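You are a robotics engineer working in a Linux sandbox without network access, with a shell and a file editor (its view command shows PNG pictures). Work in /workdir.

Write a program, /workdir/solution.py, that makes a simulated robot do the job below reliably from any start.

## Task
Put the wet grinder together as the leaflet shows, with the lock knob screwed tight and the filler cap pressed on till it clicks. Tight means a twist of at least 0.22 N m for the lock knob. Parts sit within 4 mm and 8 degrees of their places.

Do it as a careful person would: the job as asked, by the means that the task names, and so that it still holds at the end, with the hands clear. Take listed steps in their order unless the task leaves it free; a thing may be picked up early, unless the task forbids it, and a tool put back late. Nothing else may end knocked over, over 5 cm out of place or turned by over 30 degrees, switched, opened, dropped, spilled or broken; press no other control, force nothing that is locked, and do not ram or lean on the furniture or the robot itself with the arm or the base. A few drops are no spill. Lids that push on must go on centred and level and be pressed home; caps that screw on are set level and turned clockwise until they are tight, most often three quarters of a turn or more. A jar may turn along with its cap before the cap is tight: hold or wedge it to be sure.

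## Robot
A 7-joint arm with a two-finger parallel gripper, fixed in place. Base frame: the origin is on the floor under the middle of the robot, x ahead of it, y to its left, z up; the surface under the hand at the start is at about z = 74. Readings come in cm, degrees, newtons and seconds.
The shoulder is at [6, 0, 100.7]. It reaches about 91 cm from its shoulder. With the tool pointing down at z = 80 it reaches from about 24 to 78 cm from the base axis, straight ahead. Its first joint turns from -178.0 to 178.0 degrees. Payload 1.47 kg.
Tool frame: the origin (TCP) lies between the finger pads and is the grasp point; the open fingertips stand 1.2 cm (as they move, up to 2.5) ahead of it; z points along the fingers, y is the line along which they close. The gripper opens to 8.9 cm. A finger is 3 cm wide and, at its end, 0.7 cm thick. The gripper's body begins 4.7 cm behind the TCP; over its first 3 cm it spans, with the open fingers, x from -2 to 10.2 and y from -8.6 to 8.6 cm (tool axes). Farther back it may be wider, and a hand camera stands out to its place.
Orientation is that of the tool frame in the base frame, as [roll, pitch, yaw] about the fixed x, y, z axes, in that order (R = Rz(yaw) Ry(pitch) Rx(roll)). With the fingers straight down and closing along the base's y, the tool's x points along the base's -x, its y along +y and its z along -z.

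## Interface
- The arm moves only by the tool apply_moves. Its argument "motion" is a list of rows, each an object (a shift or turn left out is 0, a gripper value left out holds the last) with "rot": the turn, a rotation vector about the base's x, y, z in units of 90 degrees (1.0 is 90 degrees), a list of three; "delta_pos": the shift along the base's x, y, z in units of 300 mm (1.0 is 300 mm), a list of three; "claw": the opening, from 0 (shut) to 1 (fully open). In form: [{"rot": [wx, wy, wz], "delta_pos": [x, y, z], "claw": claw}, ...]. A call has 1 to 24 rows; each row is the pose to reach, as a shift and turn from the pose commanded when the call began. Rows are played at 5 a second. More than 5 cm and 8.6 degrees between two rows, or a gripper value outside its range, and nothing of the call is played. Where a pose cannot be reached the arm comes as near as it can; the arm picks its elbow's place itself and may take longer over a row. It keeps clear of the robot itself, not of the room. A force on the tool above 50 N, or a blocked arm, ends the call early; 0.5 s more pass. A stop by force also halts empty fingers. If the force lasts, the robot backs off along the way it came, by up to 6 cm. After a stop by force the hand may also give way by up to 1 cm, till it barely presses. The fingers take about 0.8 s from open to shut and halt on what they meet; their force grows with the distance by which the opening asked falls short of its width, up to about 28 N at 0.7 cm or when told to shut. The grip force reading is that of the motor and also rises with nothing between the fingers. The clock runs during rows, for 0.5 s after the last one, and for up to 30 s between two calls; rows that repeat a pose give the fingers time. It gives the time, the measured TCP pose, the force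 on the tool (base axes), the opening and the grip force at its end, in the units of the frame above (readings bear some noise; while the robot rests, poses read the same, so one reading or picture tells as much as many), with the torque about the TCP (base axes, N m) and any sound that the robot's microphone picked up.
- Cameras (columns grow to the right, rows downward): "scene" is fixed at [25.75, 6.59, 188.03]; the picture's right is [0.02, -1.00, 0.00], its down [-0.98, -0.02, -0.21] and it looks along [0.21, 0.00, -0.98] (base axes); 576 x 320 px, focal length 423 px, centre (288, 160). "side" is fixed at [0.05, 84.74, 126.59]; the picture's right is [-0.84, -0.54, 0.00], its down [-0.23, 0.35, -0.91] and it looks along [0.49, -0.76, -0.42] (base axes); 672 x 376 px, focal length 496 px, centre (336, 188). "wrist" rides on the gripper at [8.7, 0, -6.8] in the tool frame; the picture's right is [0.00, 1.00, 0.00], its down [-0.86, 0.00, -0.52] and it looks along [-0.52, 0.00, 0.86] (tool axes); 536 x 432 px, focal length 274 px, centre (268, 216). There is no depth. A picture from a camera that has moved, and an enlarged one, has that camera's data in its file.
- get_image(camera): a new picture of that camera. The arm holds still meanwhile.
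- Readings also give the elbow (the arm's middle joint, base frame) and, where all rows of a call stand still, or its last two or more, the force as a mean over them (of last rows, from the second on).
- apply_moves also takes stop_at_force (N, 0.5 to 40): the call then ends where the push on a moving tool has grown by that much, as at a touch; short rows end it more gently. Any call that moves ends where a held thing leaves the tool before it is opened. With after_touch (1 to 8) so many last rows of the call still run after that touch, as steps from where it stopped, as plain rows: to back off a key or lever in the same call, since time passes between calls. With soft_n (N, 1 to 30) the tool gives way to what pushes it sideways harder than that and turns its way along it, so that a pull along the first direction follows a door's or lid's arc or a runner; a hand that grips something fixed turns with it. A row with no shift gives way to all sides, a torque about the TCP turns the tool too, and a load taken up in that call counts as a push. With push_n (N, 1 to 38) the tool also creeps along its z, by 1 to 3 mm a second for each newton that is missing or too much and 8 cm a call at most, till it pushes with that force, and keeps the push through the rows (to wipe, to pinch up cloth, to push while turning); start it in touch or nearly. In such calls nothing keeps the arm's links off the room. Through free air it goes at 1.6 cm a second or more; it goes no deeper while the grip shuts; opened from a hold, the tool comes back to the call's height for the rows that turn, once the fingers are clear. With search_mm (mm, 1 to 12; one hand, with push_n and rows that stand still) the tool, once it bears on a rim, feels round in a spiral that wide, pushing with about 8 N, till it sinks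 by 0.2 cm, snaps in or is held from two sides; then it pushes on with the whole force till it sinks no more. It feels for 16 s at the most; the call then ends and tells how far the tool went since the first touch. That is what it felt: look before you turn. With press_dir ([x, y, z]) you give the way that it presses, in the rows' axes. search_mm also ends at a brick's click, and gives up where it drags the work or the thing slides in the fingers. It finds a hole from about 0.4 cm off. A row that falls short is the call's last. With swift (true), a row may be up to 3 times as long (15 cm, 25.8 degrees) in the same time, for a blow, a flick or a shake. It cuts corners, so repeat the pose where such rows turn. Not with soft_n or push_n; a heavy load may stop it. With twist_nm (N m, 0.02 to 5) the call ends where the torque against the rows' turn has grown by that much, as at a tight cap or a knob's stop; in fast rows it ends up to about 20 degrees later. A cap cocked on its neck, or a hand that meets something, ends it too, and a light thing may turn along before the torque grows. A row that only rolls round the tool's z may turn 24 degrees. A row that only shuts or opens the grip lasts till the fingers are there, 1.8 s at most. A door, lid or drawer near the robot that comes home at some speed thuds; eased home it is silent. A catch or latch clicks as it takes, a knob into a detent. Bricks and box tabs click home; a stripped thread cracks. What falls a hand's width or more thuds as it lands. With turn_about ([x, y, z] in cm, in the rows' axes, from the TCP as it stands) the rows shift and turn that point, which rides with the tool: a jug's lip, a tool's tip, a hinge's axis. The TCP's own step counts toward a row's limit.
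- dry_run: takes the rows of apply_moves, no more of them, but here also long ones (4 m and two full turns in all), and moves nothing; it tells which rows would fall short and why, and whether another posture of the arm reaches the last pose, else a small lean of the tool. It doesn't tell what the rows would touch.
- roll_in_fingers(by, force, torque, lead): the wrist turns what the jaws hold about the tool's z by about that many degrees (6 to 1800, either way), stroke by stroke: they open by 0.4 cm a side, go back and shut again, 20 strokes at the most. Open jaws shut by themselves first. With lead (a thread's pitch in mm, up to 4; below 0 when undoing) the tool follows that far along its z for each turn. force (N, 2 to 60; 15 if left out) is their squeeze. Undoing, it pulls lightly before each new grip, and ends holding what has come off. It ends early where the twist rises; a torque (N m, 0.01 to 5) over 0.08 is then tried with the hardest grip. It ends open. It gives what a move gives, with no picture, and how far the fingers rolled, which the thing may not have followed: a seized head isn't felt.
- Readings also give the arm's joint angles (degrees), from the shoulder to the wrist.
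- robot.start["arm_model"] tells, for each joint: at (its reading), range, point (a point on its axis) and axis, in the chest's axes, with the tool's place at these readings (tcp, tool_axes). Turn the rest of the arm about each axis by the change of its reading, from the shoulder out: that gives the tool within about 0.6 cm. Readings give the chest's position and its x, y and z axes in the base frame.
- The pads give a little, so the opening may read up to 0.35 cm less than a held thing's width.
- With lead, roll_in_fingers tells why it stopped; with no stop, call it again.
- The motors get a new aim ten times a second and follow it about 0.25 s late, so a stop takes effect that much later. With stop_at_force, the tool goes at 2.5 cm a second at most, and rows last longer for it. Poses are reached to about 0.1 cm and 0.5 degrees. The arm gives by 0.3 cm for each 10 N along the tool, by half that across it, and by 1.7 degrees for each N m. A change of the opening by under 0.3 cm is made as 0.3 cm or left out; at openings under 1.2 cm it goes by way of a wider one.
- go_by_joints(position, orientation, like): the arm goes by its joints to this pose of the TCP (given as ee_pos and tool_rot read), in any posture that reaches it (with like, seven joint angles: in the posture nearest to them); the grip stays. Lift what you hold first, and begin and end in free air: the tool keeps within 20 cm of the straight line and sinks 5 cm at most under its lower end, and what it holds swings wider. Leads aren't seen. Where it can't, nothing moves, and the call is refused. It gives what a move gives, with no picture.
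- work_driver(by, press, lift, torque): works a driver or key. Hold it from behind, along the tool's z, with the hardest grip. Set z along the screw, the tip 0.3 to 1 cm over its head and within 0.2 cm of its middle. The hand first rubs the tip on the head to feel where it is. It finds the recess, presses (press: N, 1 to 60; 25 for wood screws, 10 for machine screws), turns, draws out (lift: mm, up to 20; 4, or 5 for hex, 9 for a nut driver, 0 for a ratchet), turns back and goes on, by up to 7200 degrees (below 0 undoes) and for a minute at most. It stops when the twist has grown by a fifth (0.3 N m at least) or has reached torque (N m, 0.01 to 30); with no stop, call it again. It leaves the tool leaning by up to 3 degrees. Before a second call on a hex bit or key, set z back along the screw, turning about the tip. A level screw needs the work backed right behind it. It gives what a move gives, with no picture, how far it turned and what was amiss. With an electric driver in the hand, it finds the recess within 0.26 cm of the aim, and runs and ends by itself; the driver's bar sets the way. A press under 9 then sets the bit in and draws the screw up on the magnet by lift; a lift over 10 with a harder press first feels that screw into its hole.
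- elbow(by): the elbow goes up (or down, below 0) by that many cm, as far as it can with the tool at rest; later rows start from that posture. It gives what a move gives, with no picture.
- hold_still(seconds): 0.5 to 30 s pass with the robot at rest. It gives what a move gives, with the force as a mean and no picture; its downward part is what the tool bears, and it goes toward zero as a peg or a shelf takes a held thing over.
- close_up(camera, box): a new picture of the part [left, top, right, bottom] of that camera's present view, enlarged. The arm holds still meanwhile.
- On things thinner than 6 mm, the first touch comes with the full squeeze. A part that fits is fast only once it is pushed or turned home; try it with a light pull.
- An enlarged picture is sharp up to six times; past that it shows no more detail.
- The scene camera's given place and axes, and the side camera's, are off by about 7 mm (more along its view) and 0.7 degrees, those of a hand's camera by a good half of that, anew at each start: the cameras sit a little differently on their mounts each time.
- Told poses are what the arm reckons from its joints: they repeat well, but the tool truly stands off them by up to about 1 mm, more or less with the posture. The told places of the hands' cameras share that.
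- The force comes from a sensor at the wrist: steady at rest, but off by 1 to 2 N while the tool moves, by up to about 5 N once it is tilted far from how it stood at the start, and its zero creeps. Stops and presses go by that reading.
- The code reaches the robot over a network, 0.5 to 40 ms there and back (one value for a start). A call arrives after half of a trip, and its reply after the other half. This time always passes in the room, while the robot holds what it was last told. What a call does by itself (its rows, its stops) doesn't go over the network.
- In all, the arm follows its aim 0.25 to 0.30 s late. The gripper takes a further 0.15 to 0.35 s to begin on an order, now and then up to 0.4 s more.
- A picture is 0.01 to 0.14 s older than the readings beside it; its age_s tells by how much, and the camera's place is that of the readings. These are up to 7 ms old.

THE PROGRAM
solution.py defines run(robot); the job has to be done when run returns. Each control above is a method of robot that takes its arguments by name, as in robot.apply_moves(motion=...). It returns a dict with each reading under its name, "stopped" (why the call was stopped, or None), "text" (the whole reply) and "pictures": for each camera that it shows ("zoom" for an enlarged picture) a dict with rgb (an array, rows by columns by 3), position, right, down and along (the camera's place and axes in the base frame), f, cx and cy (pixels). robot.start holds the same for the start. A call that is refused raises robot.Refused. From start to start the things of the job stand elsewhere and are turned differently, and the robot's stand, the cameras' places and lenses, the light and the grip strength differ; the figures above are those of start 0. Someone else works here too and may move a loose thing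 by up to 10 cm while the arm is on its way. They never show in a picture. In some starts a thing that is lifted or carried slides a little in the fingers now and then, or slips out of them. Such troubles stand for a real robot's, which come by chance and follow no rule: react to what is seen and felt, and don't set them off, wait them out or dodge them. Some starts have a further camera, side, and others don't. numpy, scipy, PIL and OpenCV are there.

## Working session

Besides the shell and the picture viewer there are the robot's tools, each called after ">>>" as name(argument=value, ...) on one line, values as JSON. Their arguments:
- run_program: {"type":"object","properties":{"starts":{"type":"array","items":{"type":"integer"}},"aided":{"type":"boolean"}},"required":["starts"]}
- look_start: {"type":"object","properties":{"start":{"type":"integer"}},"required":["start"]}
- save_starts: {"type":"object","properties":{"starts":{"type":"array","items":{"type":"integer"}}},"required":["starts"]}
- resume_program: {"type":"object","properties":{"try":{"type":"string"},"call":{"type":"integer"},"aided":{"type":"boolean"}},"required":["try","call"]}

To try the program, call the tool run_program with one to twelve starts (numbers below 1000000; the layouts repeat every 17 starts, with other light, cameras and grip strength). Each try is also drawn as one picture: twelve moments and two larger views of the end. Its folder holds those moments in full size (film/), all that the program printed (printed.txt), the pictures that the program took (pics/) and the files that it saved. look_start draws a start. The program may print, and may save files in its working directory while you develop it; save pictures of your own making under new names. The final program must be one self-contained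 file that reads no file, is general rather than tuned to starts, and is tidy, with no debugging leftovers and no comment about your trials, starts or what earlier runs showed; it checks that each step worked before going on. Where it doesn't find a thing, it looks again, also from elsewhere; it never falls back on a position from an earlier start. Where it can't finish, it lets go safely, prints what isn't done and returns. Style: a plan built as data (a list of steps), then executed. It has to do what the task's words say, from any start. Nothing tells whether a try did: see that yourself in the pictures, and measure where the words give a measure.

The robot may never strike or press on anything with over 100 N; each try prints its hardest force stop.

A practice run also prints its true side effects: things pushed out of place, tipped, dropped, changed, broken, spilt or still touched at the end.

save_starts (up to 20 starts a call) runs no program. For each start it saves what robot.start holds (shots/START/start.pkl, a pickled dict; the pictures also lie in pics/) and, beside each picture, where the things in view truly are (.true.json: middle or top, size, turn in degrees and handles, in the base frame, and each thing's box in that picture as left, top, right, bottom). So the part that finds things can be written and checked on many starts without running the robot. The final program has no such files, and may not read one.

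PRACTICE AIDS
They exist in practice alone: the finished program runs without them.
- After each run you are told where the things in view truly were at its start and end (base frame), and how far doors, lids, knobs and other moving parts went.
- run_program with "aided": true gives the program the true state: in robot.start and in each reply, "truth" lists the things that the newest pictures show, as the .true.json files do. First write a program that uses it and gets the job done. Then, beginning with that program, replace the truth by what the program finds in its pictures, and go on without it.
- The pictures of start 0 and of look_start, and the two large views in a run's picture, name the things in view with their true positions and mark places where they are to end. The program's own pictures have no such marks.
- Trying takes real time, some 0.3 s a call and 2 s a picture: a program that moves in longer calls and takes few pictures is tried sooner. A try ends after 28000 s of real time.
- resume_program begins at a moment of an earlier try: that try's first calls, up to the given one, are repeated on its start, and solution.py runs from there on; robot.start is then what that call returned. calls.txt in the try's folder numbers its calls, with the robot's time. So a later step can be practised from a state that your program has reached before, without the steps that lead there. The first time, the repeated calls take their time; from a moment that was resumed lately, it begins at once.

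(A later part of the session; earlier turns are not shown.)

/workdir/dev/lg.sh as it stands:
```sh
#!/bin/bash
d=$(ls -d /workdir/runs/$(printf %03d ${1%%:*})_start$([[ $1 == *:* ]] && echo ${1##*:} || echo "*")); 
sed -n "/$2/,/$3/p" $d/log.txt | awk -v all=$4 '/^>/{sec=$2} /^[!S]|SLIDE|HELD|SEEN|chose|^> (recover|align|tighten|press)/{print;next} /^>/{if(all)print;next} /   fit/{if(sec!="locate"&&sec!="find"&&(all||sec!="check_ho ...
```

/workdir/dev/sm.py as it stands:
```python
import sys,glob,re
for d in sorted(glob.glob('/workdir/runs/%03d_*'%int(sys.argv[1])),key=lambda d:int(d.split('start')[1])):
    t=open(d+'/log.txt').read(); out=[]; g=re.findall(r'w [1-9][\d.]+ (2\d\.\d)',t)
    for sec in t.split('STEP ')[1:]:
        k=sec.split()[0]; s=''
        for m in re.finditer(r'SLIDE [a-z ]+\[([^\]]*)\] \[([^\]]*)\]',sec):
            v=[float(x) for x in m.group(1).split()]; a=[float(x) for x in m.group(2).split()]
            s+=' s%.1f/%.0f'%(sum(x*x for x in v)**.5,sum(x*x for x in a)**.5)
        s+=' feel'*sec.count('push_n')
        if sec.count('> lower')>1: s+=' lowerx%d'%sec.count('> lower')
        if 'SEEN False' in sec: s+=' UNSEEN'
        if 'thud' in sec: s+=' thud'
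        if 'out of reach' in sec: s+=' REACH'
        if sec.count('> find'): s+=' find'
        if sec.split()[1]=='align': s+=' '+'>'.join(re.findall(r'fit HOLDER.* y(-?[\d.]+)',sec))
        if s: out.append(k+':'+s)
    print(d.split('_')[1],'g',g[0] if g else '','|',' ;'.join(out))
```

>>> run_program(starts=[154,146,156,157,158,159,160,161,162,163])

```text
start 154: the program ran to its end; ended at 862 s after 498 calls; force stops 0; side effects: none; picture: runs/076_start154/film.png
truly, at the start (base frame, cm): wet grinder middle [45.0, 17.9, 85.6], turned -85.0 degrees; drive ring middle [55.1, -4.4, 75.0], turned -88.0 degrees; grinder drum middle [34.5, 42.5, 79.4], turned -90.0 degrees; nylon washer middle [55.5, -15.9, 75.4], turned -88.0 degrees; roller holder middle [46.2, -6.2, 77.3], turned -88.0 degrees; roller stone middle [31.1, -5.5, 78.2], turned -88.0 degrees; batter wiper middle [38.1, -5.7, 77.7], turned -178.0 degrees; roller stone middle [31.4, -14.8, 78.2], turned -88.0 degrees; batter wiper middle [38.4, -13.7, 77.7], turned -178.0 degrees; pressure plate middle [47.0, -15.4, 75.2], turned -88.0 degrees; steel spring middle [54.8, -10.7, 75.3], turned -88.0 degrees; drum lid middle [59.9, 45.4, 77.9], turned -85.0 degrees; lock knob middle [62.6, -4.6, 75.5], turned -88.0 degrees; filler cap middle [62.6, -14.1, 75.1], turned -88.0 degrees; teal tray middle [46.3, -10.2, 76.7], turned -88.0 degrees
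truly, at the end (base frame, cm): wet grinder middle [45.0, 17.9, 85.6], turned -85.0 degrees; drive ring middle [40.1, 17.5, 82.1], turned 10.0 degrees; grinder drum middle [40.1, 17.5, 88.1], turned -116.0 degrees; nylon washer middle [40.1, 17.5, 91.3], turned -45.0 degrees; roller holder middle [40.1, 17.5, 89.4], turned -85.0 degrees; roller stone middle [40.7, 12.5, 88.3], turned -83.0 degrees; batter wiper middle [46.1, 18.0, 88.1], turned -85.0 degrees; roller stone middle [39.5, 22.5, 88.3], turned 97.0 degrees; batter wiper middle [34.1, 17.0, 88.1], turned 95.0 degrees; pressure plate middle [40.0, 17.4, 93.2], turned -43.0 degrees; steel spring middle [39.9, 17.5, 94.9], turned -42.0 degrees; drum lid middle [40.1, 17.5, 96.6], turned -99.0 degrees; lock knob middle [40.1, 17.5, 97.0], turned -108.0 degrees; filler cap middle [40.1, 17.5, 100.1], turned 84.0 degrees

start 146: the program ran to its end; ended at 869 s after 514 calls; force stops 0; side effects: none; picture: runs/076_start146/film.png
truly, at the start (base frame, cm): wet grinder middle [39.2, -29.9, 85.6], turned -135.0 degrees; drive ring middle [31.8, -50.9, 75.0], turned -135.0 degrees; grinder drum middle [51.5, -5.4, 79.4], turned -132.0 degrees; nylon washer middle [23.7, -59.0, 75.4], turned -135.0 degrees; roller holder middle [24.4, -45.6, 77.3], turned -135.0 degrees; roller stone middle [14.6, -34.2, 78.2], turned -135.0 degrees; batter wiper middle [19.3, -39.4, 77.7], turned 135.0 degrees; roller stone middle [8.0, -40.8, 78.2], turned -135.0 degrees; batter wiper middle [13.6, -45.1, 77.7], turned 135.0 degrees; pressure plate middle [18.2, -52.5, 75.2], turned -135.0 degrees; steel spring middle [27.0, -55.0, 75.3], turned -135.0 degrees; drum lid middle [70.4, -22.4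, 77.9], turned -144.0 degrees; lock knob middle [36.8, -56.6, 75.5], turned -135.0 degrees; filler cap middle [29.8, -63.1, 75.1], turned -135.0 degrees; teal tray middle [21.6, -48.4, 76.7], turned -135.0 degrees
truly, at the end (base frame, cm): wet grinder middle [39.2, -29.9, 85.6], turned -135.0 degrees; grinder drum middle [35.7, -26.5, 88.1], turned 176.0 degrees; roller holder middle [35.7, -26.4, 89.4], turned -136.0 degrees; roller stone middle [32.2, -30.1, 88.3], turned -133.0 degrees; batter wiper middle [39.9, -30.7, 88.1], turned -136.0 degrees; roller stone middle [39.3, -22.7, 88.3], turned 47.0 degrees; batter wiper middle [31.5, -22.2, 88.1], turned 44.0 degrees; pressure plate middle [35.7, -26.4, 93.2], turned -111.0 degrees; steel spring middle [35.7, -26.4, 94.9], turned -110.0 degrees; drum lid middle [35.8, -26.5, 96.6], turned -161.0 degrees; lock knob middle [35.7, -26.4, 97.0], turned -157.0 degrees; filler cap middle [35.8, -26.5, 100.1], turned 6.0 degrees
place lid: it is not where it was

start 156: the program ran to its end; ended at 907 s after 540 calls; force stops 1, the hardest at 53 N; side effects: none; picture: runs/076_start156/film.png
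truly, at the start (base frame, cm): wet grinder middle [25.7, 48.7, 85.6], turned -46.0 degrees; drive ring middle [47.4, 42.4, 75.0], turned -45.0 degrees; grinder drum middle [2.5, 61.4, 79.4], turned -41.0 degrees; nylon washer middle [55.5, 34.3, 75.4], turned -45.0 degrees; roller holder middle [42.1, 35.0, 77.3], turned -45.0 degrees; roller stone middle [30.7, 25.2, 78.2], turned -45.0 degrees; batter wiper middle [35.9, 29.9, 77.7], turned -135.0 degrees; roller stone middle [37.2, 18.6, 78.2], turned -45.0 degrees; batter wiper middle [41.5, 24.2, 77.7], turned -135.0 degrees; pressure plate middle [48.9, 28.8, 75.2], turned -45.0 degrees; steel spring middle [51.5, 37.6, 75.3], turned -45.0 degrees; drum lid middle [18.7, 80.3, 77.9], turned -42.0 degrees; lock knob middle [53.0, 47.4, 75.5], turned -45.0 degrees; filler cap middle [59.5, 40.4, 75.1], turned -45.0 degrees
truly, at the end (base frame, cm): wet grinder middle [25.7, 48.7, 85.6], turned -46.0 degrees; grinder drum middle [22.1, 45.3, 88.1], turned -72.0 degrees; roller holder middle [22.1, 45.3, 89.4], turned -41.0 degrees; roller stone middle [26.0, 42.1, 88.3], turned -39.0 degrees; batter wiper middle [26.0, 49.8, 88.1], turned -41.0 degrees; roller stone middle [18.1, 48.6, 88.3], turned 142.0 degrees; batter wiper middle [18.2, 40.8, 88.1], turned 139.0 degrees; pressure plate middle [22.2, 45.3, 93.2], turned 0.0 degrees; steel spring middle [22.2, 45.3, 94.9], turned 7.0 degrees; drum lid middle [22.1, 45.2, 96.6], turned -58.0 degrees; lock knob middle [22.1, 45.3, 97.0], turned 160.0 degrees; filler cap middle [22.1, 45.3, 100.2], turned 127.0 degrees
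place first wiper: the fingers met something on the way down

start 157: the program ran to its end; ended at 931 s after 551 calls; force stops 0; side effects: none; picture: runs/076_start157/film.png
truly, at the start (base frame, cm): wet grinder middle [39.0, 39.6, 85.6], turned -48.0 degrees; drive ring middle [62.1, 34.4, 75.0], turned -44.0 degrees; grinder drum middle [16.6, 53.5, 79.4], turned -46.0 degrees; nylon washer middle [70.4, 26.4, 75.4], turned -44.0 degrees; roller holder middle [56.9, 26.9, 77.3], turned -44.0 degrees; roller stone middle [45.7, 16.9, 78.2], turned -44.0 degrees; batter wiper middle [50.8, 21.6, 77.7], turned -134.0 degrees; roller stone middle [52.4, 10.4, 78.2], turned -44.0 degrees; batter wiper middle [56.6, 16.1, 77.7], turned -134.0 degrees; pressure plate middle [63.9, 20.8, 75.2], turned -44.0 degrees; steel spring middle [66.3, 29.6, 75.3], turned -44.0 degrees; drum lid middle [35.9, 72.4, 77.9], turned -49.0 degrees; lock knob middle [67.7, 39.4, 75.5], turned -44.0 degrees; filler cap middle [74.3, 32.6, 75.1], turned -44.0 degrees; teal tray middle [59.8, 24.1, 76.7], turned -44.0 degrees
truly, at the end (base frame, cm): wet grinder middle [39.0, 39.6, 85.6], turned -48.0 degrees; grinder drum middle [35.3, 36.4, 88.1], turned -56.0 degrees; nylon washer middle [35.3, 36.3, 91.3], turned -21.0 degrees; roller holder middle [35.3, 36.3, 89.4], turned -48.0 degrees; roller stone middle [38.8, 32.6, 88.3], turned -46.0 degrees; batter wiper middle [39.8, 40.4, 88.1], turned -48.0 degrees; roller stone middle [31.8, 40.0, 88.3], turned 134.0 degrees; batter wiper middle [30.9, 32.3, 88.1], turned 132.0 degrees; pressure plate middle [35.3, 36.3, 93.2], turned -18.0 degrees; steel spring middle [35.2, 36.4, 94.9], turned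 -18.0 degrees; drum lid middle [35.3, 36.4, 96.6], turned -62.0 degrees; filler cap middle [35.3, 36.4, 100.1], turned -39.0 degrees

start 158: the program ran to its end; ended at 1102 s after 593 calls; force stops 1, the hardest at 50 N; side effects: none; picture: runs/076_start158/film.png
truly, at the start (base frame, cm): wet grinder middle [36.3, 34.4, 85.6], turned -45.0 degrees; drive ring middle [62.5, 28.1, 75.0], turned -45.0 degrees; grinder drum middle [15.6, 47.4, 79.4], turned -45.0 degrees; nylon washer middle [70.6, 20.0, 75.4], turned -45.0 degrees; roller holder middle [57.1, 20.7, 77.3], turned -45.0 degrees; roller stone middle [45.7, 11.0, 78.2], turned -45.0 degrees; batter wiper middle [50.9, 15.7, 77.7], turned -135.0 degrees; roller stone middle [52.2, 4.4, 78.2], turned -45.0 degrees; batter wiper middle [56.5, 10.0, 77.7], turned -135.0 degrees; pressure plate middle [64.0, 14.6, 75.2], turned -45.0 degrees; steel spring middle [66.5, 23.3, 75.3], turned -45.0 degrees; drum lid middle [31.1, 67.8, 77.9], turned -56.0 degrees; lock knob middle [68.2, 33.1, 75.5], turned -45.0 degrees; filler cap middle [74.6, 26.1, 75.1], turned -45.0 degrees
truly, at the end (base frame, cm): wet grinder middle [36.3, 34.4, 85.6], turned -45.0 degrees; grinder drum middle [32.8, 30.9, 88.1], turned -74.0 degrees; roller holder middle [32.8, 30.9, 89.4], turned -47.0 degrees; roller stone middle [36.4, 27.3, 88.3], turned -45.0 degrees; batter wiper middle [37.2, 35.0, 88.1], turned -47.0 degrees; roller stone middle [29.2, 34.6, 88.3], turned 137.0 degrees; batter wiper middle [28.4, 26.9, 88.1], turned 133.0 degrees; pressure plate middle [32.8, 30.9, 93.2], turned -10.0 degrees; drum lid middle [32.8, 30.9, 96.6], turned -77.0 degrees; filler cap middle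 [32.8, 31.0, 100.2], turned -7.0 degrees
place first wiper: it does not go on

start 159: the program ran to its end; ended at 1109 s after 601 calls; force stops 0; side effects: none; picture: runs/076_start159/film.png
truly, at the start (base frame, cm): wet grinder middle [37.0, 33.5, 85.6], turned -40.0 degrees; drive ring middle [62.4, 27.0, 75.0], turned -45.0 degrees; grinder drum middle [13.5, 49.5, 79.4], turned -49.0 degrees; nylon washer middle [70.6, 19.0, 75.4], turned -45.0 degrees; roller holder middle [57.2, 19.6, 77.3], turned -45.0 degrees; roller stone middle [45.9, 9.7, 78.2], turned -45.0 degrees; batter wiper middle [51.0, 14.4, 77.7], turned -135.0 degrees; roller stone middle [52.5, 3.1, 78.2], turned -45.0 degrees; batter wiper middle [56.7, 8.8, 77.7], turned -135.0 degrees; pressure plate middle [64.1, 13.5, 75.2], turned -45.0 degrees; steel spring middle [66.6, 22.3, 75.3], turned -45.0 degrees; drum lid middle [32.6, 69.3, 77.9], turned -43.0 degrees; lock knob middle [68.0, 32.0, 75.5], turned -45.0 degrees; filler cap middle [74.6, 25.1, 75.1], turned -45.0 degrees; teal tray middle [60.0, 16.8, 76.7], turned -45.0 degrees
truly, at the end (base frame, cm): wet grinder middle [37.0, 33.5, 85.6], turned -40.0 degrees; drive ring middle [33.8, 29.7, 82.1], turned -140.0 degrees; grinder drum middle [33.8, 29.7, 88.1], turned -101.0 degrees; nylon washer middle [33.8, 29.7, 91.3], turned -42.0 degrees; roller holder middle [33.9, 29.7, 89.4], turned -42.0 degrees; roller stone middle [30.0, 33.0, 88.3], turned 141.0 degrees; batter wiper middle [37.9, 34.1, 88.1], turned -42.0 degrees; roller stone middle [37.7, 26.4, 88.3], turned -39.0 degrees; batter wiper middle [29.8, 25.3, 88.1], turned 138.0 degrees; pressure plate middle [33.8, 29.7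, 93.2], turned -15.0 degrees; steel spring middle [33.8, 29.6, 94.9], turned -26.0 degrees; drum lid middle [33.7, 29.6, 96.6], turned -71.0 degrees; lock knob middle [33.8, 29.7, 97.0], turned -60.0 degrees; filler cap middle [33.7, 29.6, 100.1], turned -37.0 degrees
place first wiper: it does not go on

start 160: the program ran to its end; ended at 928 s after 517 calls; force stops 0; side effects: none; picture: runs/076_start160/film.png
truly, at the start (base frame, cm): wet grinder middle [52.1, 11.5, 85.6], turned -87.0 degrees; drive ring middle [64.0, -9.8, 75.0], turned -91.0 degrees; grinder drum middle [45.3, 40.8, 79.4], turned -89.0 degrees; nylon washer middle [63.8, -21.3, 75.4], turned -91.0 degrees; roller holder middle [54.9, -11.1, 77.3], turned -91.0 degrees; roller stone middle [40.0, -9.7, 78.2], turned -91.0 degrees; batter wiper middle [47.0, -10.2, 77.7], turned 179.0 degrees; roller stone middle [39.8, -19.0, 78.2], turned -91.0 degrees; batter wiper middle [46.8, -18.2, 77.7], turned 179.0 degrees; pressure plate middle [55.3, -20.3, 75.2], turned -91.0 degrees; steel spring middle [63.4, -16.1, 75.3], turned -91.0 degrees; drum lid middle [70.3, 41.2, 77.9], turned -76.0 degrees; lock knob middle [71.5, -10.4, 75.5], turned -91.0 degrees; filler cap middle [71.0, -19.9, 75.1], turned -91.0 degrees; teal tray middle [54.9, -15.1, 76.7], turned -91.0 degrees
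truly, at the end (base frame, cm): wet grinder middle [52.1, 11.5, 85.6], turned -87.0 degrees; drive ring middle [47.1, 11.3, 82.1], turned -83.0 degrees; grinder drum middle [47.1, 11.2, 88.1], turned -131.0 degrees; nylon washer middle [47.1, 11.2, 91.3], turned -73.0 degrees; roller holder middle [47.1, 11.2, 89.4], turned -88.0 degrees; roller stone middle [47.4, 6.1, 88.3], turned -85.0 degrees; batter wiper middle [53.1, 11.4, 88.1], turned -88.0 degrees; roller stone middle [46.7, 16.3, 88.3], turned 96.0 degrees; batter wiper middle [41.1, 11.0, 88.1], turned 92.0 degrees; pressure plate middle [47.1, 11.3, 93.2], turned -56.0 degrees; drum lid middle [47.2, 11.3, 96.6], turned -91.0 degrees; lock knob middle [47.1, 11.2, 97.0], turned -111.0 degrees; filler cap middle [47.2, 11.3, 100.1], turned 67.0 degrees
place drive ring: it is not where it was
place first wiper: the fingers caught on something

start 161: the program ran to its end; ended at 882 s after 508 calls; force stops 0; side effects: none; picture: runs/076_start161/film.png
truly, at the start (base frame, cm): wet grinder middle [32.6, 41.1, 85.6], turned -41.0 degrees; drive ring middle [56.0, 35.6, 75.0], turned -48.0 degrees; grinder drum middle [9.0, 54.2, 79.4], turned -38.0 degrees; nylon washer middle [63.6, 27.0, 75.4], turned -48.0 degrees; roller holder middle [50.3, 28.5, 77.3], turned -48.0 degrees; roller stone middle [38.3, 19.3, 78.2], turned -48.0 degrees; batter wiper middle [43.8, 23.7, 77.7], turned -138.0 degrees; roller stone middle [44.5, 12.4, 78.2], turned -48.0 degrees; batter wiper middle [49.1, 17.7, 77.7], turned -138.0 degrees; pressure plate middle [56.8, 21.9, 75.2], turned -48.0 degrees; steel spring middle [59.8, 30.5, 75.3], turned -48.0 degrees; drum lid middle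 [25.0, 75.0, 77.9], turned -51.0 degrees; lock knob middle [61.9, 40.2, 75.5], turned -48.0 degrees; filler cap middle [68.0, 32.9, 75.1], turned -48.0 degrees; teal tray middle [52.9, 25.5, 76.7], turned -48.0 degrees
truly, at the end (base frame, cm): wet grinder middle [32.6, 41.1, 85.6], turned -41.0 degrees; drive ring middle [29.4, 37.4, 82.1], turned 78.0 degrees; grinder drum middle [29.4, 37.4, 88.1], turned -61.0 degrees; roller holder middle [29.4, 37.4, 89.4], turned -41.0 degrees; roller stone middle [25.4, 40.7, 88.3], turned 141.0 degrees; batter wiper middle [33.3, 41.9, 88.1], turned -41.0 degrees; roller stone middle [33.3, 34.2, 88.3], turned -39.0 degrees; batter wiper middle [25.5, 32.9, 88.1], turned 139.0 degrees; pressure plate middle [29.4, 37.5, 93.2], turned -8.0 degrees; drum lid middle [29.4, 37.4, 96.6], turned -69.0 degrees; lock knob middle [29.4, 37.4, 97.0], turned -62.0 degrees; filler cap middle [29.4, 37.4, 100.1], turned 120.0 degrees

start 162: the program ran to its end; ended at 883 s after 523 calls; force stops 0; side effects: none; picture: runs/076_start162/film.png
truly, at the start (base frame, cm): wet grinder middle [53.2, 6.3, 85.6], turned -89.0 degrees; drive ring middle [63.5, -13.9, 75.0], turned -91.0 degrees; grinder drum middle [44.5, 32.0, 79.4], turned -91.0 degrees; nylon washer middle [63.4, -25.4, 75.4], turned -91.0 degrees; roller holder middle [54.5, -15.3, 77.3], turned -91.0 degrees; roller stone middle [39.5, -14.0, 78.2], turned -91.0 degrees; batter wiper middle [46.5, -14.4, 77.7], turned 179.0 degrees; roller stone middle [39.4, -23.3, 78.2], turned -91.0 degrees; batter wiper middle [46.4, -22.4, 77.7], turned 179.0 degrees; pressure plate middle [54.9, -24.5, 75.2], turned -91.0 degrees; steel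 spring middle [62.9, -20.2, 75.3], turned -91.0 degrees; drum lid middle [69.0, 31.7, 77.9], turned -82.0 degrees; lock knob middle [71.0, -14.5, 75.5], turned -91.0 degrees; filler cap middle [70.6, -24.0, 75.1], turned -91.0 degrees; teal tray middle [54.4, -19.3, 76.7], turned -91.0 degrees
truly, at the end (base frame, cm): wet grinder middle [53.2, 6.3, 85.6], turned -89.0 degrees; grinder drum middle [48.3, 6.3, 88.1], turned -137.0 degrees; roller holder middle [48.3, 6.2, 89.4], turned -89.0 degrees; roller stone middle [48.6, 1.2, 88.3], turned -86.0 degrees; batter wiper middle [54.3, 6.4, 88.1], turned -89.0 degrees; roller stone middle [48.0, 11.4, 88.3], turned 94.0 degrees; batter wiper middle [42.3, 6.1, 88.1], turned 91.0 degrees; pressure plate middle [48.3, 6.2, 93.2], turned -63.0 degrees; steel spring middle [48.4, 6.3, 94.9], turned -61.0 degrees; drum lid middle [48.4, 6.2, 96.6], turned -98.0 degrees; filler cap middle [48.4, 6.2, 100.1], turned 54.0 degrees
place first wiper: the fingers met something on the way down

start 163: the program ran to its end; ended at 869 s after 499 calls; force stops 0; side effects: none; picture: runs/076_start163/film.png
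truly, at the start (base frame, cm): wet grinder middle [39.2, -29.9, 85.6], turned -135.0 degrees; drive ring middle [31.8, -50.9, 75.0], turned -135.0 degrees; grinder drum middle [51.5, -5.4, 79.4], turned -132.0 degrees; nylon washer middle [23.7, -59.0, 75.4], turned -135.0 degrees; roller holder middle [24.4, -45.6, 77.3], turned -135.0 degrees; roller stone middle [14.6, -34.2, 78.2], turned -135.0 degrees; batter wiper middle [19.3, -39.4, 77.7], turned 135.0 degrees; roller stone middle [8.0, -40.8, 78.2], turned -135.0 degrees; batter wiper middle [13.6, -45.1, 77.7], turned 135.0 degrees; pressure plate middle [18.2, -52.5, 75.2], turned -135.0 degrees; steel spring middle [27.0, -55.0, 75.3], turned -135.0 degrees; drum lid middle [70.4, -22.4, 77.9], turned -144.0 degrees; lock knob middle [36.8, -56.6, 75.5], turned -135.0 degrees; filler cap middle [29.8, -63.1, 75.1], turned -135.0 degrees; teal tray middle [21.6, -48.4, 76.7], turned -135.0 degrees
truly, at the end (base frame, cm): wet grinder middle [39.2, -29.9, 85.6], turned -135.0 degrees; grinder drum middle [35.8, -26.4, 88.1], turned -172.0 degrees; roller holder middle [35.7, -26.4, 89.4], turned -134.0 degrees; roller stone middle [39.2, -22.6, 88.3], turned 48.0 degrees; batter wiper middle [40.1, -30.5, 88.1], turned -134.0 degrees; roller stone middle [32.3, -30.2, 88.3], turned -132.0 degrees; batter wiper middle [31.5, -22.2, 88.1], turned 46.0 degrees; pressure plate middle [35.7, -26.4, 93.2], turned -105.0 degrees; steel spring middle [35.7, -26.4, 94.9], turned -114.0 degrees; drum lid middle [35.8, -26.5, 96.6], turned -171.0 degrees; lock knob middle [35.7, -26.4, 97.0], turned -160.0 degrees; filler cap middle [35.8, -26.5, 100.1], turned 13.0 degrees
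```

```bash
cd /workdir/dev; python sm.py 76; for s in 156 158; do echo "== $s"; ./lg.sh 76:$s "STEP 7" "STEP 8" | grep -v " fit " | cut -c1-175 | head -32; done; grep -h "passed its limit" ../runs/076*/log.txt | cut -c1-250
```

```text
start146 g 27.3 | 1: s0.6/0 s1.1/0 ;4: 137.8 ;7: s1.4/11 ;8: s1.0/5 ;10: s0.1/0
start154 g 27.6 | 4: -172.5 ;7: s1.5/11 ;8: s1.4/9
start156 g 27.3 | 1: s0.2/0 ;3: s0.3/0 feel ;4: -130.3>-132.7 ;7: s0.6/7 ;8: s1.7/4
start157 g 28.0 | 0: lowerx2 ;1: s1.1/0 ;4: -135.6 ;7: s1.2/6 ;8: s1.0/9
start158 g 28.0 | 4: -132.6 ;7: s1.4/15 feel feel feel feel feel feel feel lowerx5 ;8: s0.9/14
start159 g 27.4 | 1: s0.1/1 ;4: -126.9 ;5: s0.4/21 feel feel ;7: s1.3/16 feel feel feel feel feel feel feel lowerx5 ;8: s1.2/11
start160 g 27.6 | 4: -174.1 ;7: s0.8/14 feel ;8: s1.1/14
start161 g 27.7 | 4: -128.4 ;7: s1.6/4 ;8: s0.8/11
start162 g 28.0 | 1: s0.4/0 ;4: -175.4 ;6: s0.5/6 ;7: s0.8/4 ;8: s0.5/12 ;9: s0.5/0 ;11: s0.4/0
start163 g 24.8 | 4: 138.3 ;7: s1.5/5 ;8: s1.6/17
== 156
STEP 7 place first wiper robot
 chose 2.64 0.0 Grip(depth=2.3,pitch=0,offset=-0.6,heading=180,roll=0.0) -180.0
 455.1 2 [34.12,33.13,86.15] [-178.1,-9.8,-44.9] F [-0.6,0.0,-1.1] M [-0.02,-0.07,-0.02] w 2.52 0.0 stops so far: 1,the hardest at 53 N stopped in row 2: the force on the tool
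 459.6 7 {sf: 5} [34.49,31.92,84.31] [-178.8,-14.4,-46.8] F [0.5,-0.7,0.0] M [0.07,0.07,-0.03] w 2.52 0.1 stops so far: 1,the hardest at 53 N stopped in row 3: FORCE
! pick the fingers met something on the way down lk 0.44
! transfer the fingers met something on the way down lk 0.44
> recover
 chose 2.64 0.0 Grip(depth=2.3,pitch=0,offset=-0.6,heading=180,roll=0.0) -180.0
 486.9 2 [34.24,31.54,81.59] [179.8,-6.5,-45.0] F [0.2,-0.3,0.1] M [0.04,0.02,-0.01] w 1.48 26.5 stops so far: 1,the hardest at 53 N
 HELD second wiper pick [-0.18 -0. 0.65] seen-held (([0.,0.,0.]),([-0.17, 0.45, 0.41]))
 HELD injected [ 0.42 -0. 0.45] [ 0. -6.5 0. ]
 SLIDE second wiper [0.41 0.04 0.46] [ 0.3 -6.89 -0.41]
 515.5 24 {sf: 6.0} [24.41,48.06,92.06] [179.6,-7.2,49.5] F [0.0,-0.7,0.8] M [0.0,0.05,-0.02] w 1.48 27.2 stops so far: 1,the hardest at 53 N stopped in row 24: FORCE
 SEEN True lk 0.71
STEP 8 place second wiper robot
== 158
STEP 7 place first wiper robot
 chose 2.18 0.0 Grip(depth=2.3,pitch=0,offset=-0.6,heading=180,roll=0.0) -180.0
 423.9 2 [48.83,17.79,82.24] [-179.8,-15.8,-45.5] F [0.4,0.0,0.1] M [-0.02,0.08,0.0] w 1.51 27.8
 HELD second wiper pick [0.23 0. 1.33] seen-held (([ 0.07,-0. ,-0.03]),([-0.1 , 0.37, 0.17]))
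 HELD injected [0.83 0. 1.13] [ 0. -15.8 -0. ]
 SLIDE second wiper [0.81 0.03 1.13] [ -0.09 -15.02 -0.55]
 452.3 24 {sf: 6.0} [34.89,33.23,93.31] [-179.7,-15.0,47.0] F [0.2,-0.1,0.2] M [-0.03,0.07,0.03] w 1.47 28.3 stopped in row 22: FORCE
 453.5 6 {sf: 6.0} [34.9,33.23,93.31] [-179.7,-15.0,46.9] F [0.4,0.3,-0.3] M [-0.06,0.07,0.01] w 1.47 27.5 stopped in row 4: FORCE
 471.4 2 {'push_n': 10,} [34.88,32.95,93.35] [-179.8,-16.1,45.4] F [10.6,1.4,8.6] M [-0.16,0.39,0.11] w 1.47 27.9 the tool went since the first touch: [-0.01,-0.31,0.05]
 472.6 6 {sf: 6.0} [34.89,32.97,93.35] [-179.8,-16.1,45.5] F [1.1,0.3,1.6] M [-0.06,0.09,0.03] w 1.47 27.8 stopped in row 4: FORCE
 486.1 2 {'push_n': 10,} [34.93,33.04,93.34] [179.9,-15.6,46.9] F [-0.4,-0.1,1.4] M [-0.07,0.07,0.0] w 1.47 27.8 the tool went since the first touch: [0.03,0.07,-0.03] stops s
 487.2 6 {sf: 6.0} [34.93,33.05,93.35] [179.9,-15.7,46.9] F [0.0,-0.1,0.4] M [-0.06,0.07,0.0] w 1.47 27.9 stops so far: 1,the hardest at 50 N stopped in row 3: FORCE
 513.3 24 {sf: 6.0} [34.89,33.21,93.31] [-179.8,-15.1,46.4] F [0.3,-0.1,0.3] M [-0.02,0.09,0.04] w 1.47 28.5 stops so far: 1,the hardest at 50 N stopped in row 22: FORCE
 514.6 6 {sf: 6.0} [34.92,33.2,93.31] [-179.8,-15.1,46.3] F [0.7,0.0,0.4] M [-0.02,0.13,0.03] w 1.47 28.3 stops so far: 1,the hardest at 50 N stopped in row 4: FORCE
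 530.7 2 {'push_n': 10,} [35.01,32.9,93.33] [-179.9,-15.2,43.3] F [1.2,1.2,1.6] M [-0.06,0.14,0.08] w 1.47 28.0 the tool went since the first touch: [0.07,-0.33,0.0] stops so 
 531.9 6 {sf: 6.0} [35.02,32.9,93.33] [-179.9,-15.2,43.3] F [0.8,0.4,1.0] M [-0.02,0.11,0.05] w 1.47 28.2 stops so far: 1,the hardest at 50 N stopped in row 3: FORCE
 549.9 2 {'push_n': 10,} [35.15,32.74,93.33] [-179.6,-15.5,40.6] F [5.9,5.2,-0.1] M [0.07,0.07,0.06] w 1.47 27.6 the tool went since the first touch: [0.11,-0.15,0.01] stops s
 551.1 6 {sf: 6.0} [35.15,32.75,93.33] [-179.7,-15.3,40.7] F [3.5,4.9,-0.9] M [0.06,0.06,0.02] w 1.47 28.1 stops so far: 1,the hardest at 50 N stopped in row 4: FORCE
 578.4 24 {sf: 6.0} [34.9,33.07,93.3] [-180.0,-15.2,44.7] F [0.4,0.2,0.2] M [-0.07,0.09,0.02] w 1.47 27.8 stops so far: 1,the hardest at 50 N stopped in row 22: FORCE
 579.6 6 {sf: 6.0} [34.91,33.07,93.3] [-180.0,-15.2,44.7] F [0.4,0.2,-0.4] M [-0.03,0.06,0.02] w 1.47 27.7 stops so far: 1,the hardest at 50 N stopped in row 4: FORCE
 597.6 2 {'push_n': 10,} [34.91,32.99,93.31] [-179.9,-15.1,45.0] F [-2.4,0.9,8.5] M [-0.22,0.1,-0.17] w 1.47 28.2 the tool went since the first touch: [-0.02,-0.12,-0.02] stop
 598.7 6 {sf: 6.0} [34.91,32.99,93.31] [-179.5,-15.2,44.6] F [0.5,1.4,0.0] M [-0.02,0.02,0.01] w 1.47 27.7 stops so far: 1,the hardest at 50 N stopped in row 3: FORCE
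 616.6 2 {'push_n': 10,} [35.01,33.29,93.2] [179.2,-13.8,47.8] F [-3.9,4.4,6.1] M [-0.75,0.39,-0.18] w 1.47 27.9 the tool went since the first touch: [0.06,0.31,-0.12] stops s
 617.6 5 {sf: 6.0} [35.02,33.27,93.18] [179.1,-13.6,47.8] F [-2.9,2.3,1.9] M [-0.38,0.18,-0.11] w 1.47 28.0 stops so far: 1,the hardest at 50 N stopped in row 2: FORCE
! transfer it does not go on lk 0.48
> recover
 654.9 20 {sf: 4.0} [48.93,17.79,84.87] [-179.8,-15.2,-45.9] F [0.4,-0.2,0.2] M [0.03,0.08,-0.01] w 1.47 27.8 stops so far: 1,the hardest at 50 N stopped in row 7: FORCE
 655.9 16 {sf: 4.0} [48.94,17.8,84.87] [-179.8,-15.2,-45.9] F [0.2,-0.1,0.4] M [0.0,0.07,0.0] w 1.47 28.0 stops so far: 1,the hardest at 50 N stopped in row 3: FORCE
 662.6 2 {'push_n': 10,} [48.71,17.85,82.25] [-179.8,-16.2,-45.9] F [0.2,-0.1,0.5] M [0.0,0.08,0.0] w 1.47 28.1 the tool went since the first touch: [-0.2,0.04,-2.6] stops so 
 chose 2.21 0.0 Grip(depth=2.3,pitch=0,offset=-0.6,heading=180,roll=0.0) -180.0
 685.4 2 [49.62,16.95,81.3] [180.0,0.1,-45.8] F [0.3,-0.1,-0.2] M [0.0,0.06,0.02] w 1.47 28.0 stops so far: 1,the hardest at 50 N
 HELD second wiper pick [-0.64 0. 0.24] seen-held (([0.02,0.02,0.01]),([ 0.21,-0.32,-0.11]))
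   455.1 apply 2  [34.12, 33.13, 86.15] [-178.1, -9.8, -44.9] F [-0.6, 0.0, -1.1] M [-0.02, -0.07, -0.02] w 2.52 0.0 J [ 29 -16 110] stops so far: 1, the hardest at 53 N stopped in row 2: the force on the tool passed its limit at 53 N (the readings a
   486.1 apply 2 {'push_n': 10, 'search_mm': 3, 'press_dir': [0, 0, -1]} [34.93, 33.04, 93.34] [179.9, -15.6, 46.9] F [-0.4, -0.1, 1.4] M [-0.07, 0.07, 0.0] w 1.47 27.8 J [35 14 -8] mean force: [0.3, -0.34, 7.64] the tool went since the first touch: 
```

```bash
cd /workdir; ls; ls dev; wc -l dev/src/*; cat dev/build.py
```

```text
dev
pics
runs
shots
solution.py
start0
P0.pkl
build.py
cal0.py
chk.py
clean_068.py
clean_071.py
core.py
core_old.py
dbg.py
ed.py
geo.py
holds.py
lay.py
ld.py
leaf.png
leaf_a.png
leaf_b.png
lg.sh
lib0.py
lib1.py
lib2.py
m1.png
m1.py
m2.png
m2.py
m3.png
m3.py
m4.py
m5.py
m6.py
merit.py
mont.py
o1.txt
o2.txt
ov.py
p1.py
p2.py
p3.py
p4.py
p5.py
p6.py
plan17.py
pm.py
resume.py
sheet.py
sheet.txt
sheet_scene.png
sheet_side.png
sheet_wrist.png
sm.py
src
src_038
src_045
src_049
src_050
src_051
src_052
src_053
src_055
src_057
src_058
src_064
src_071
t1.py
t10.py
t11.py
t12.py
t13.py
t14.py
t15.py
t16.py
t17.py
t18.py
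t19.py
t2.py
t20.py
t21.py
t22.py
t23.py
t24.py
t25.py
t26.py
t27.py
t28.py
t29.py
t3.py
t30.py
t31.pkl
t31.py
t32.py
t33.py
t34.py
t35.py
t36.py
t37.py
t38.py
t39.py
t4.py
t40.py
t41.py
t41_0.pkl
t41_1.pkl
t42.py
t43.py
t44.py
t45.py
t46.py
t47.py
t48.pkl
t48.py
t5.py
t6.py
t7.py
t8.py
t9.py
vis0.py
x1.py
x_al.py
x_back.py
x_drop.py
x_res.py
x_resit.py
x_slide.py
x_topple.py
x_tr.py
x_w.py
  105 dev/src/a_geo.py
  277 dev/src/b_shapes.py
  192 dev/src/c_vision.py
  190 dev/src/d_arm.py
  291 dev/src/e_bench.py
  475 dev/src/f_work.py
   14 dev/src/g_run.py
 1544 total
import sys,glob
src=''.join(open(f).read() for f in sorted(glob.glob('/workdir/dev/src/?_*.py')))
src=src.rstrip('\n')+'\n'
open('/workdir/dev/core.py','w').write(src)
for extra in sys.argv[1:]: src+='\n\n'+open('/workdir/dev/'+extra).read()
open('/workdir/solution.py','w').write(src)
```

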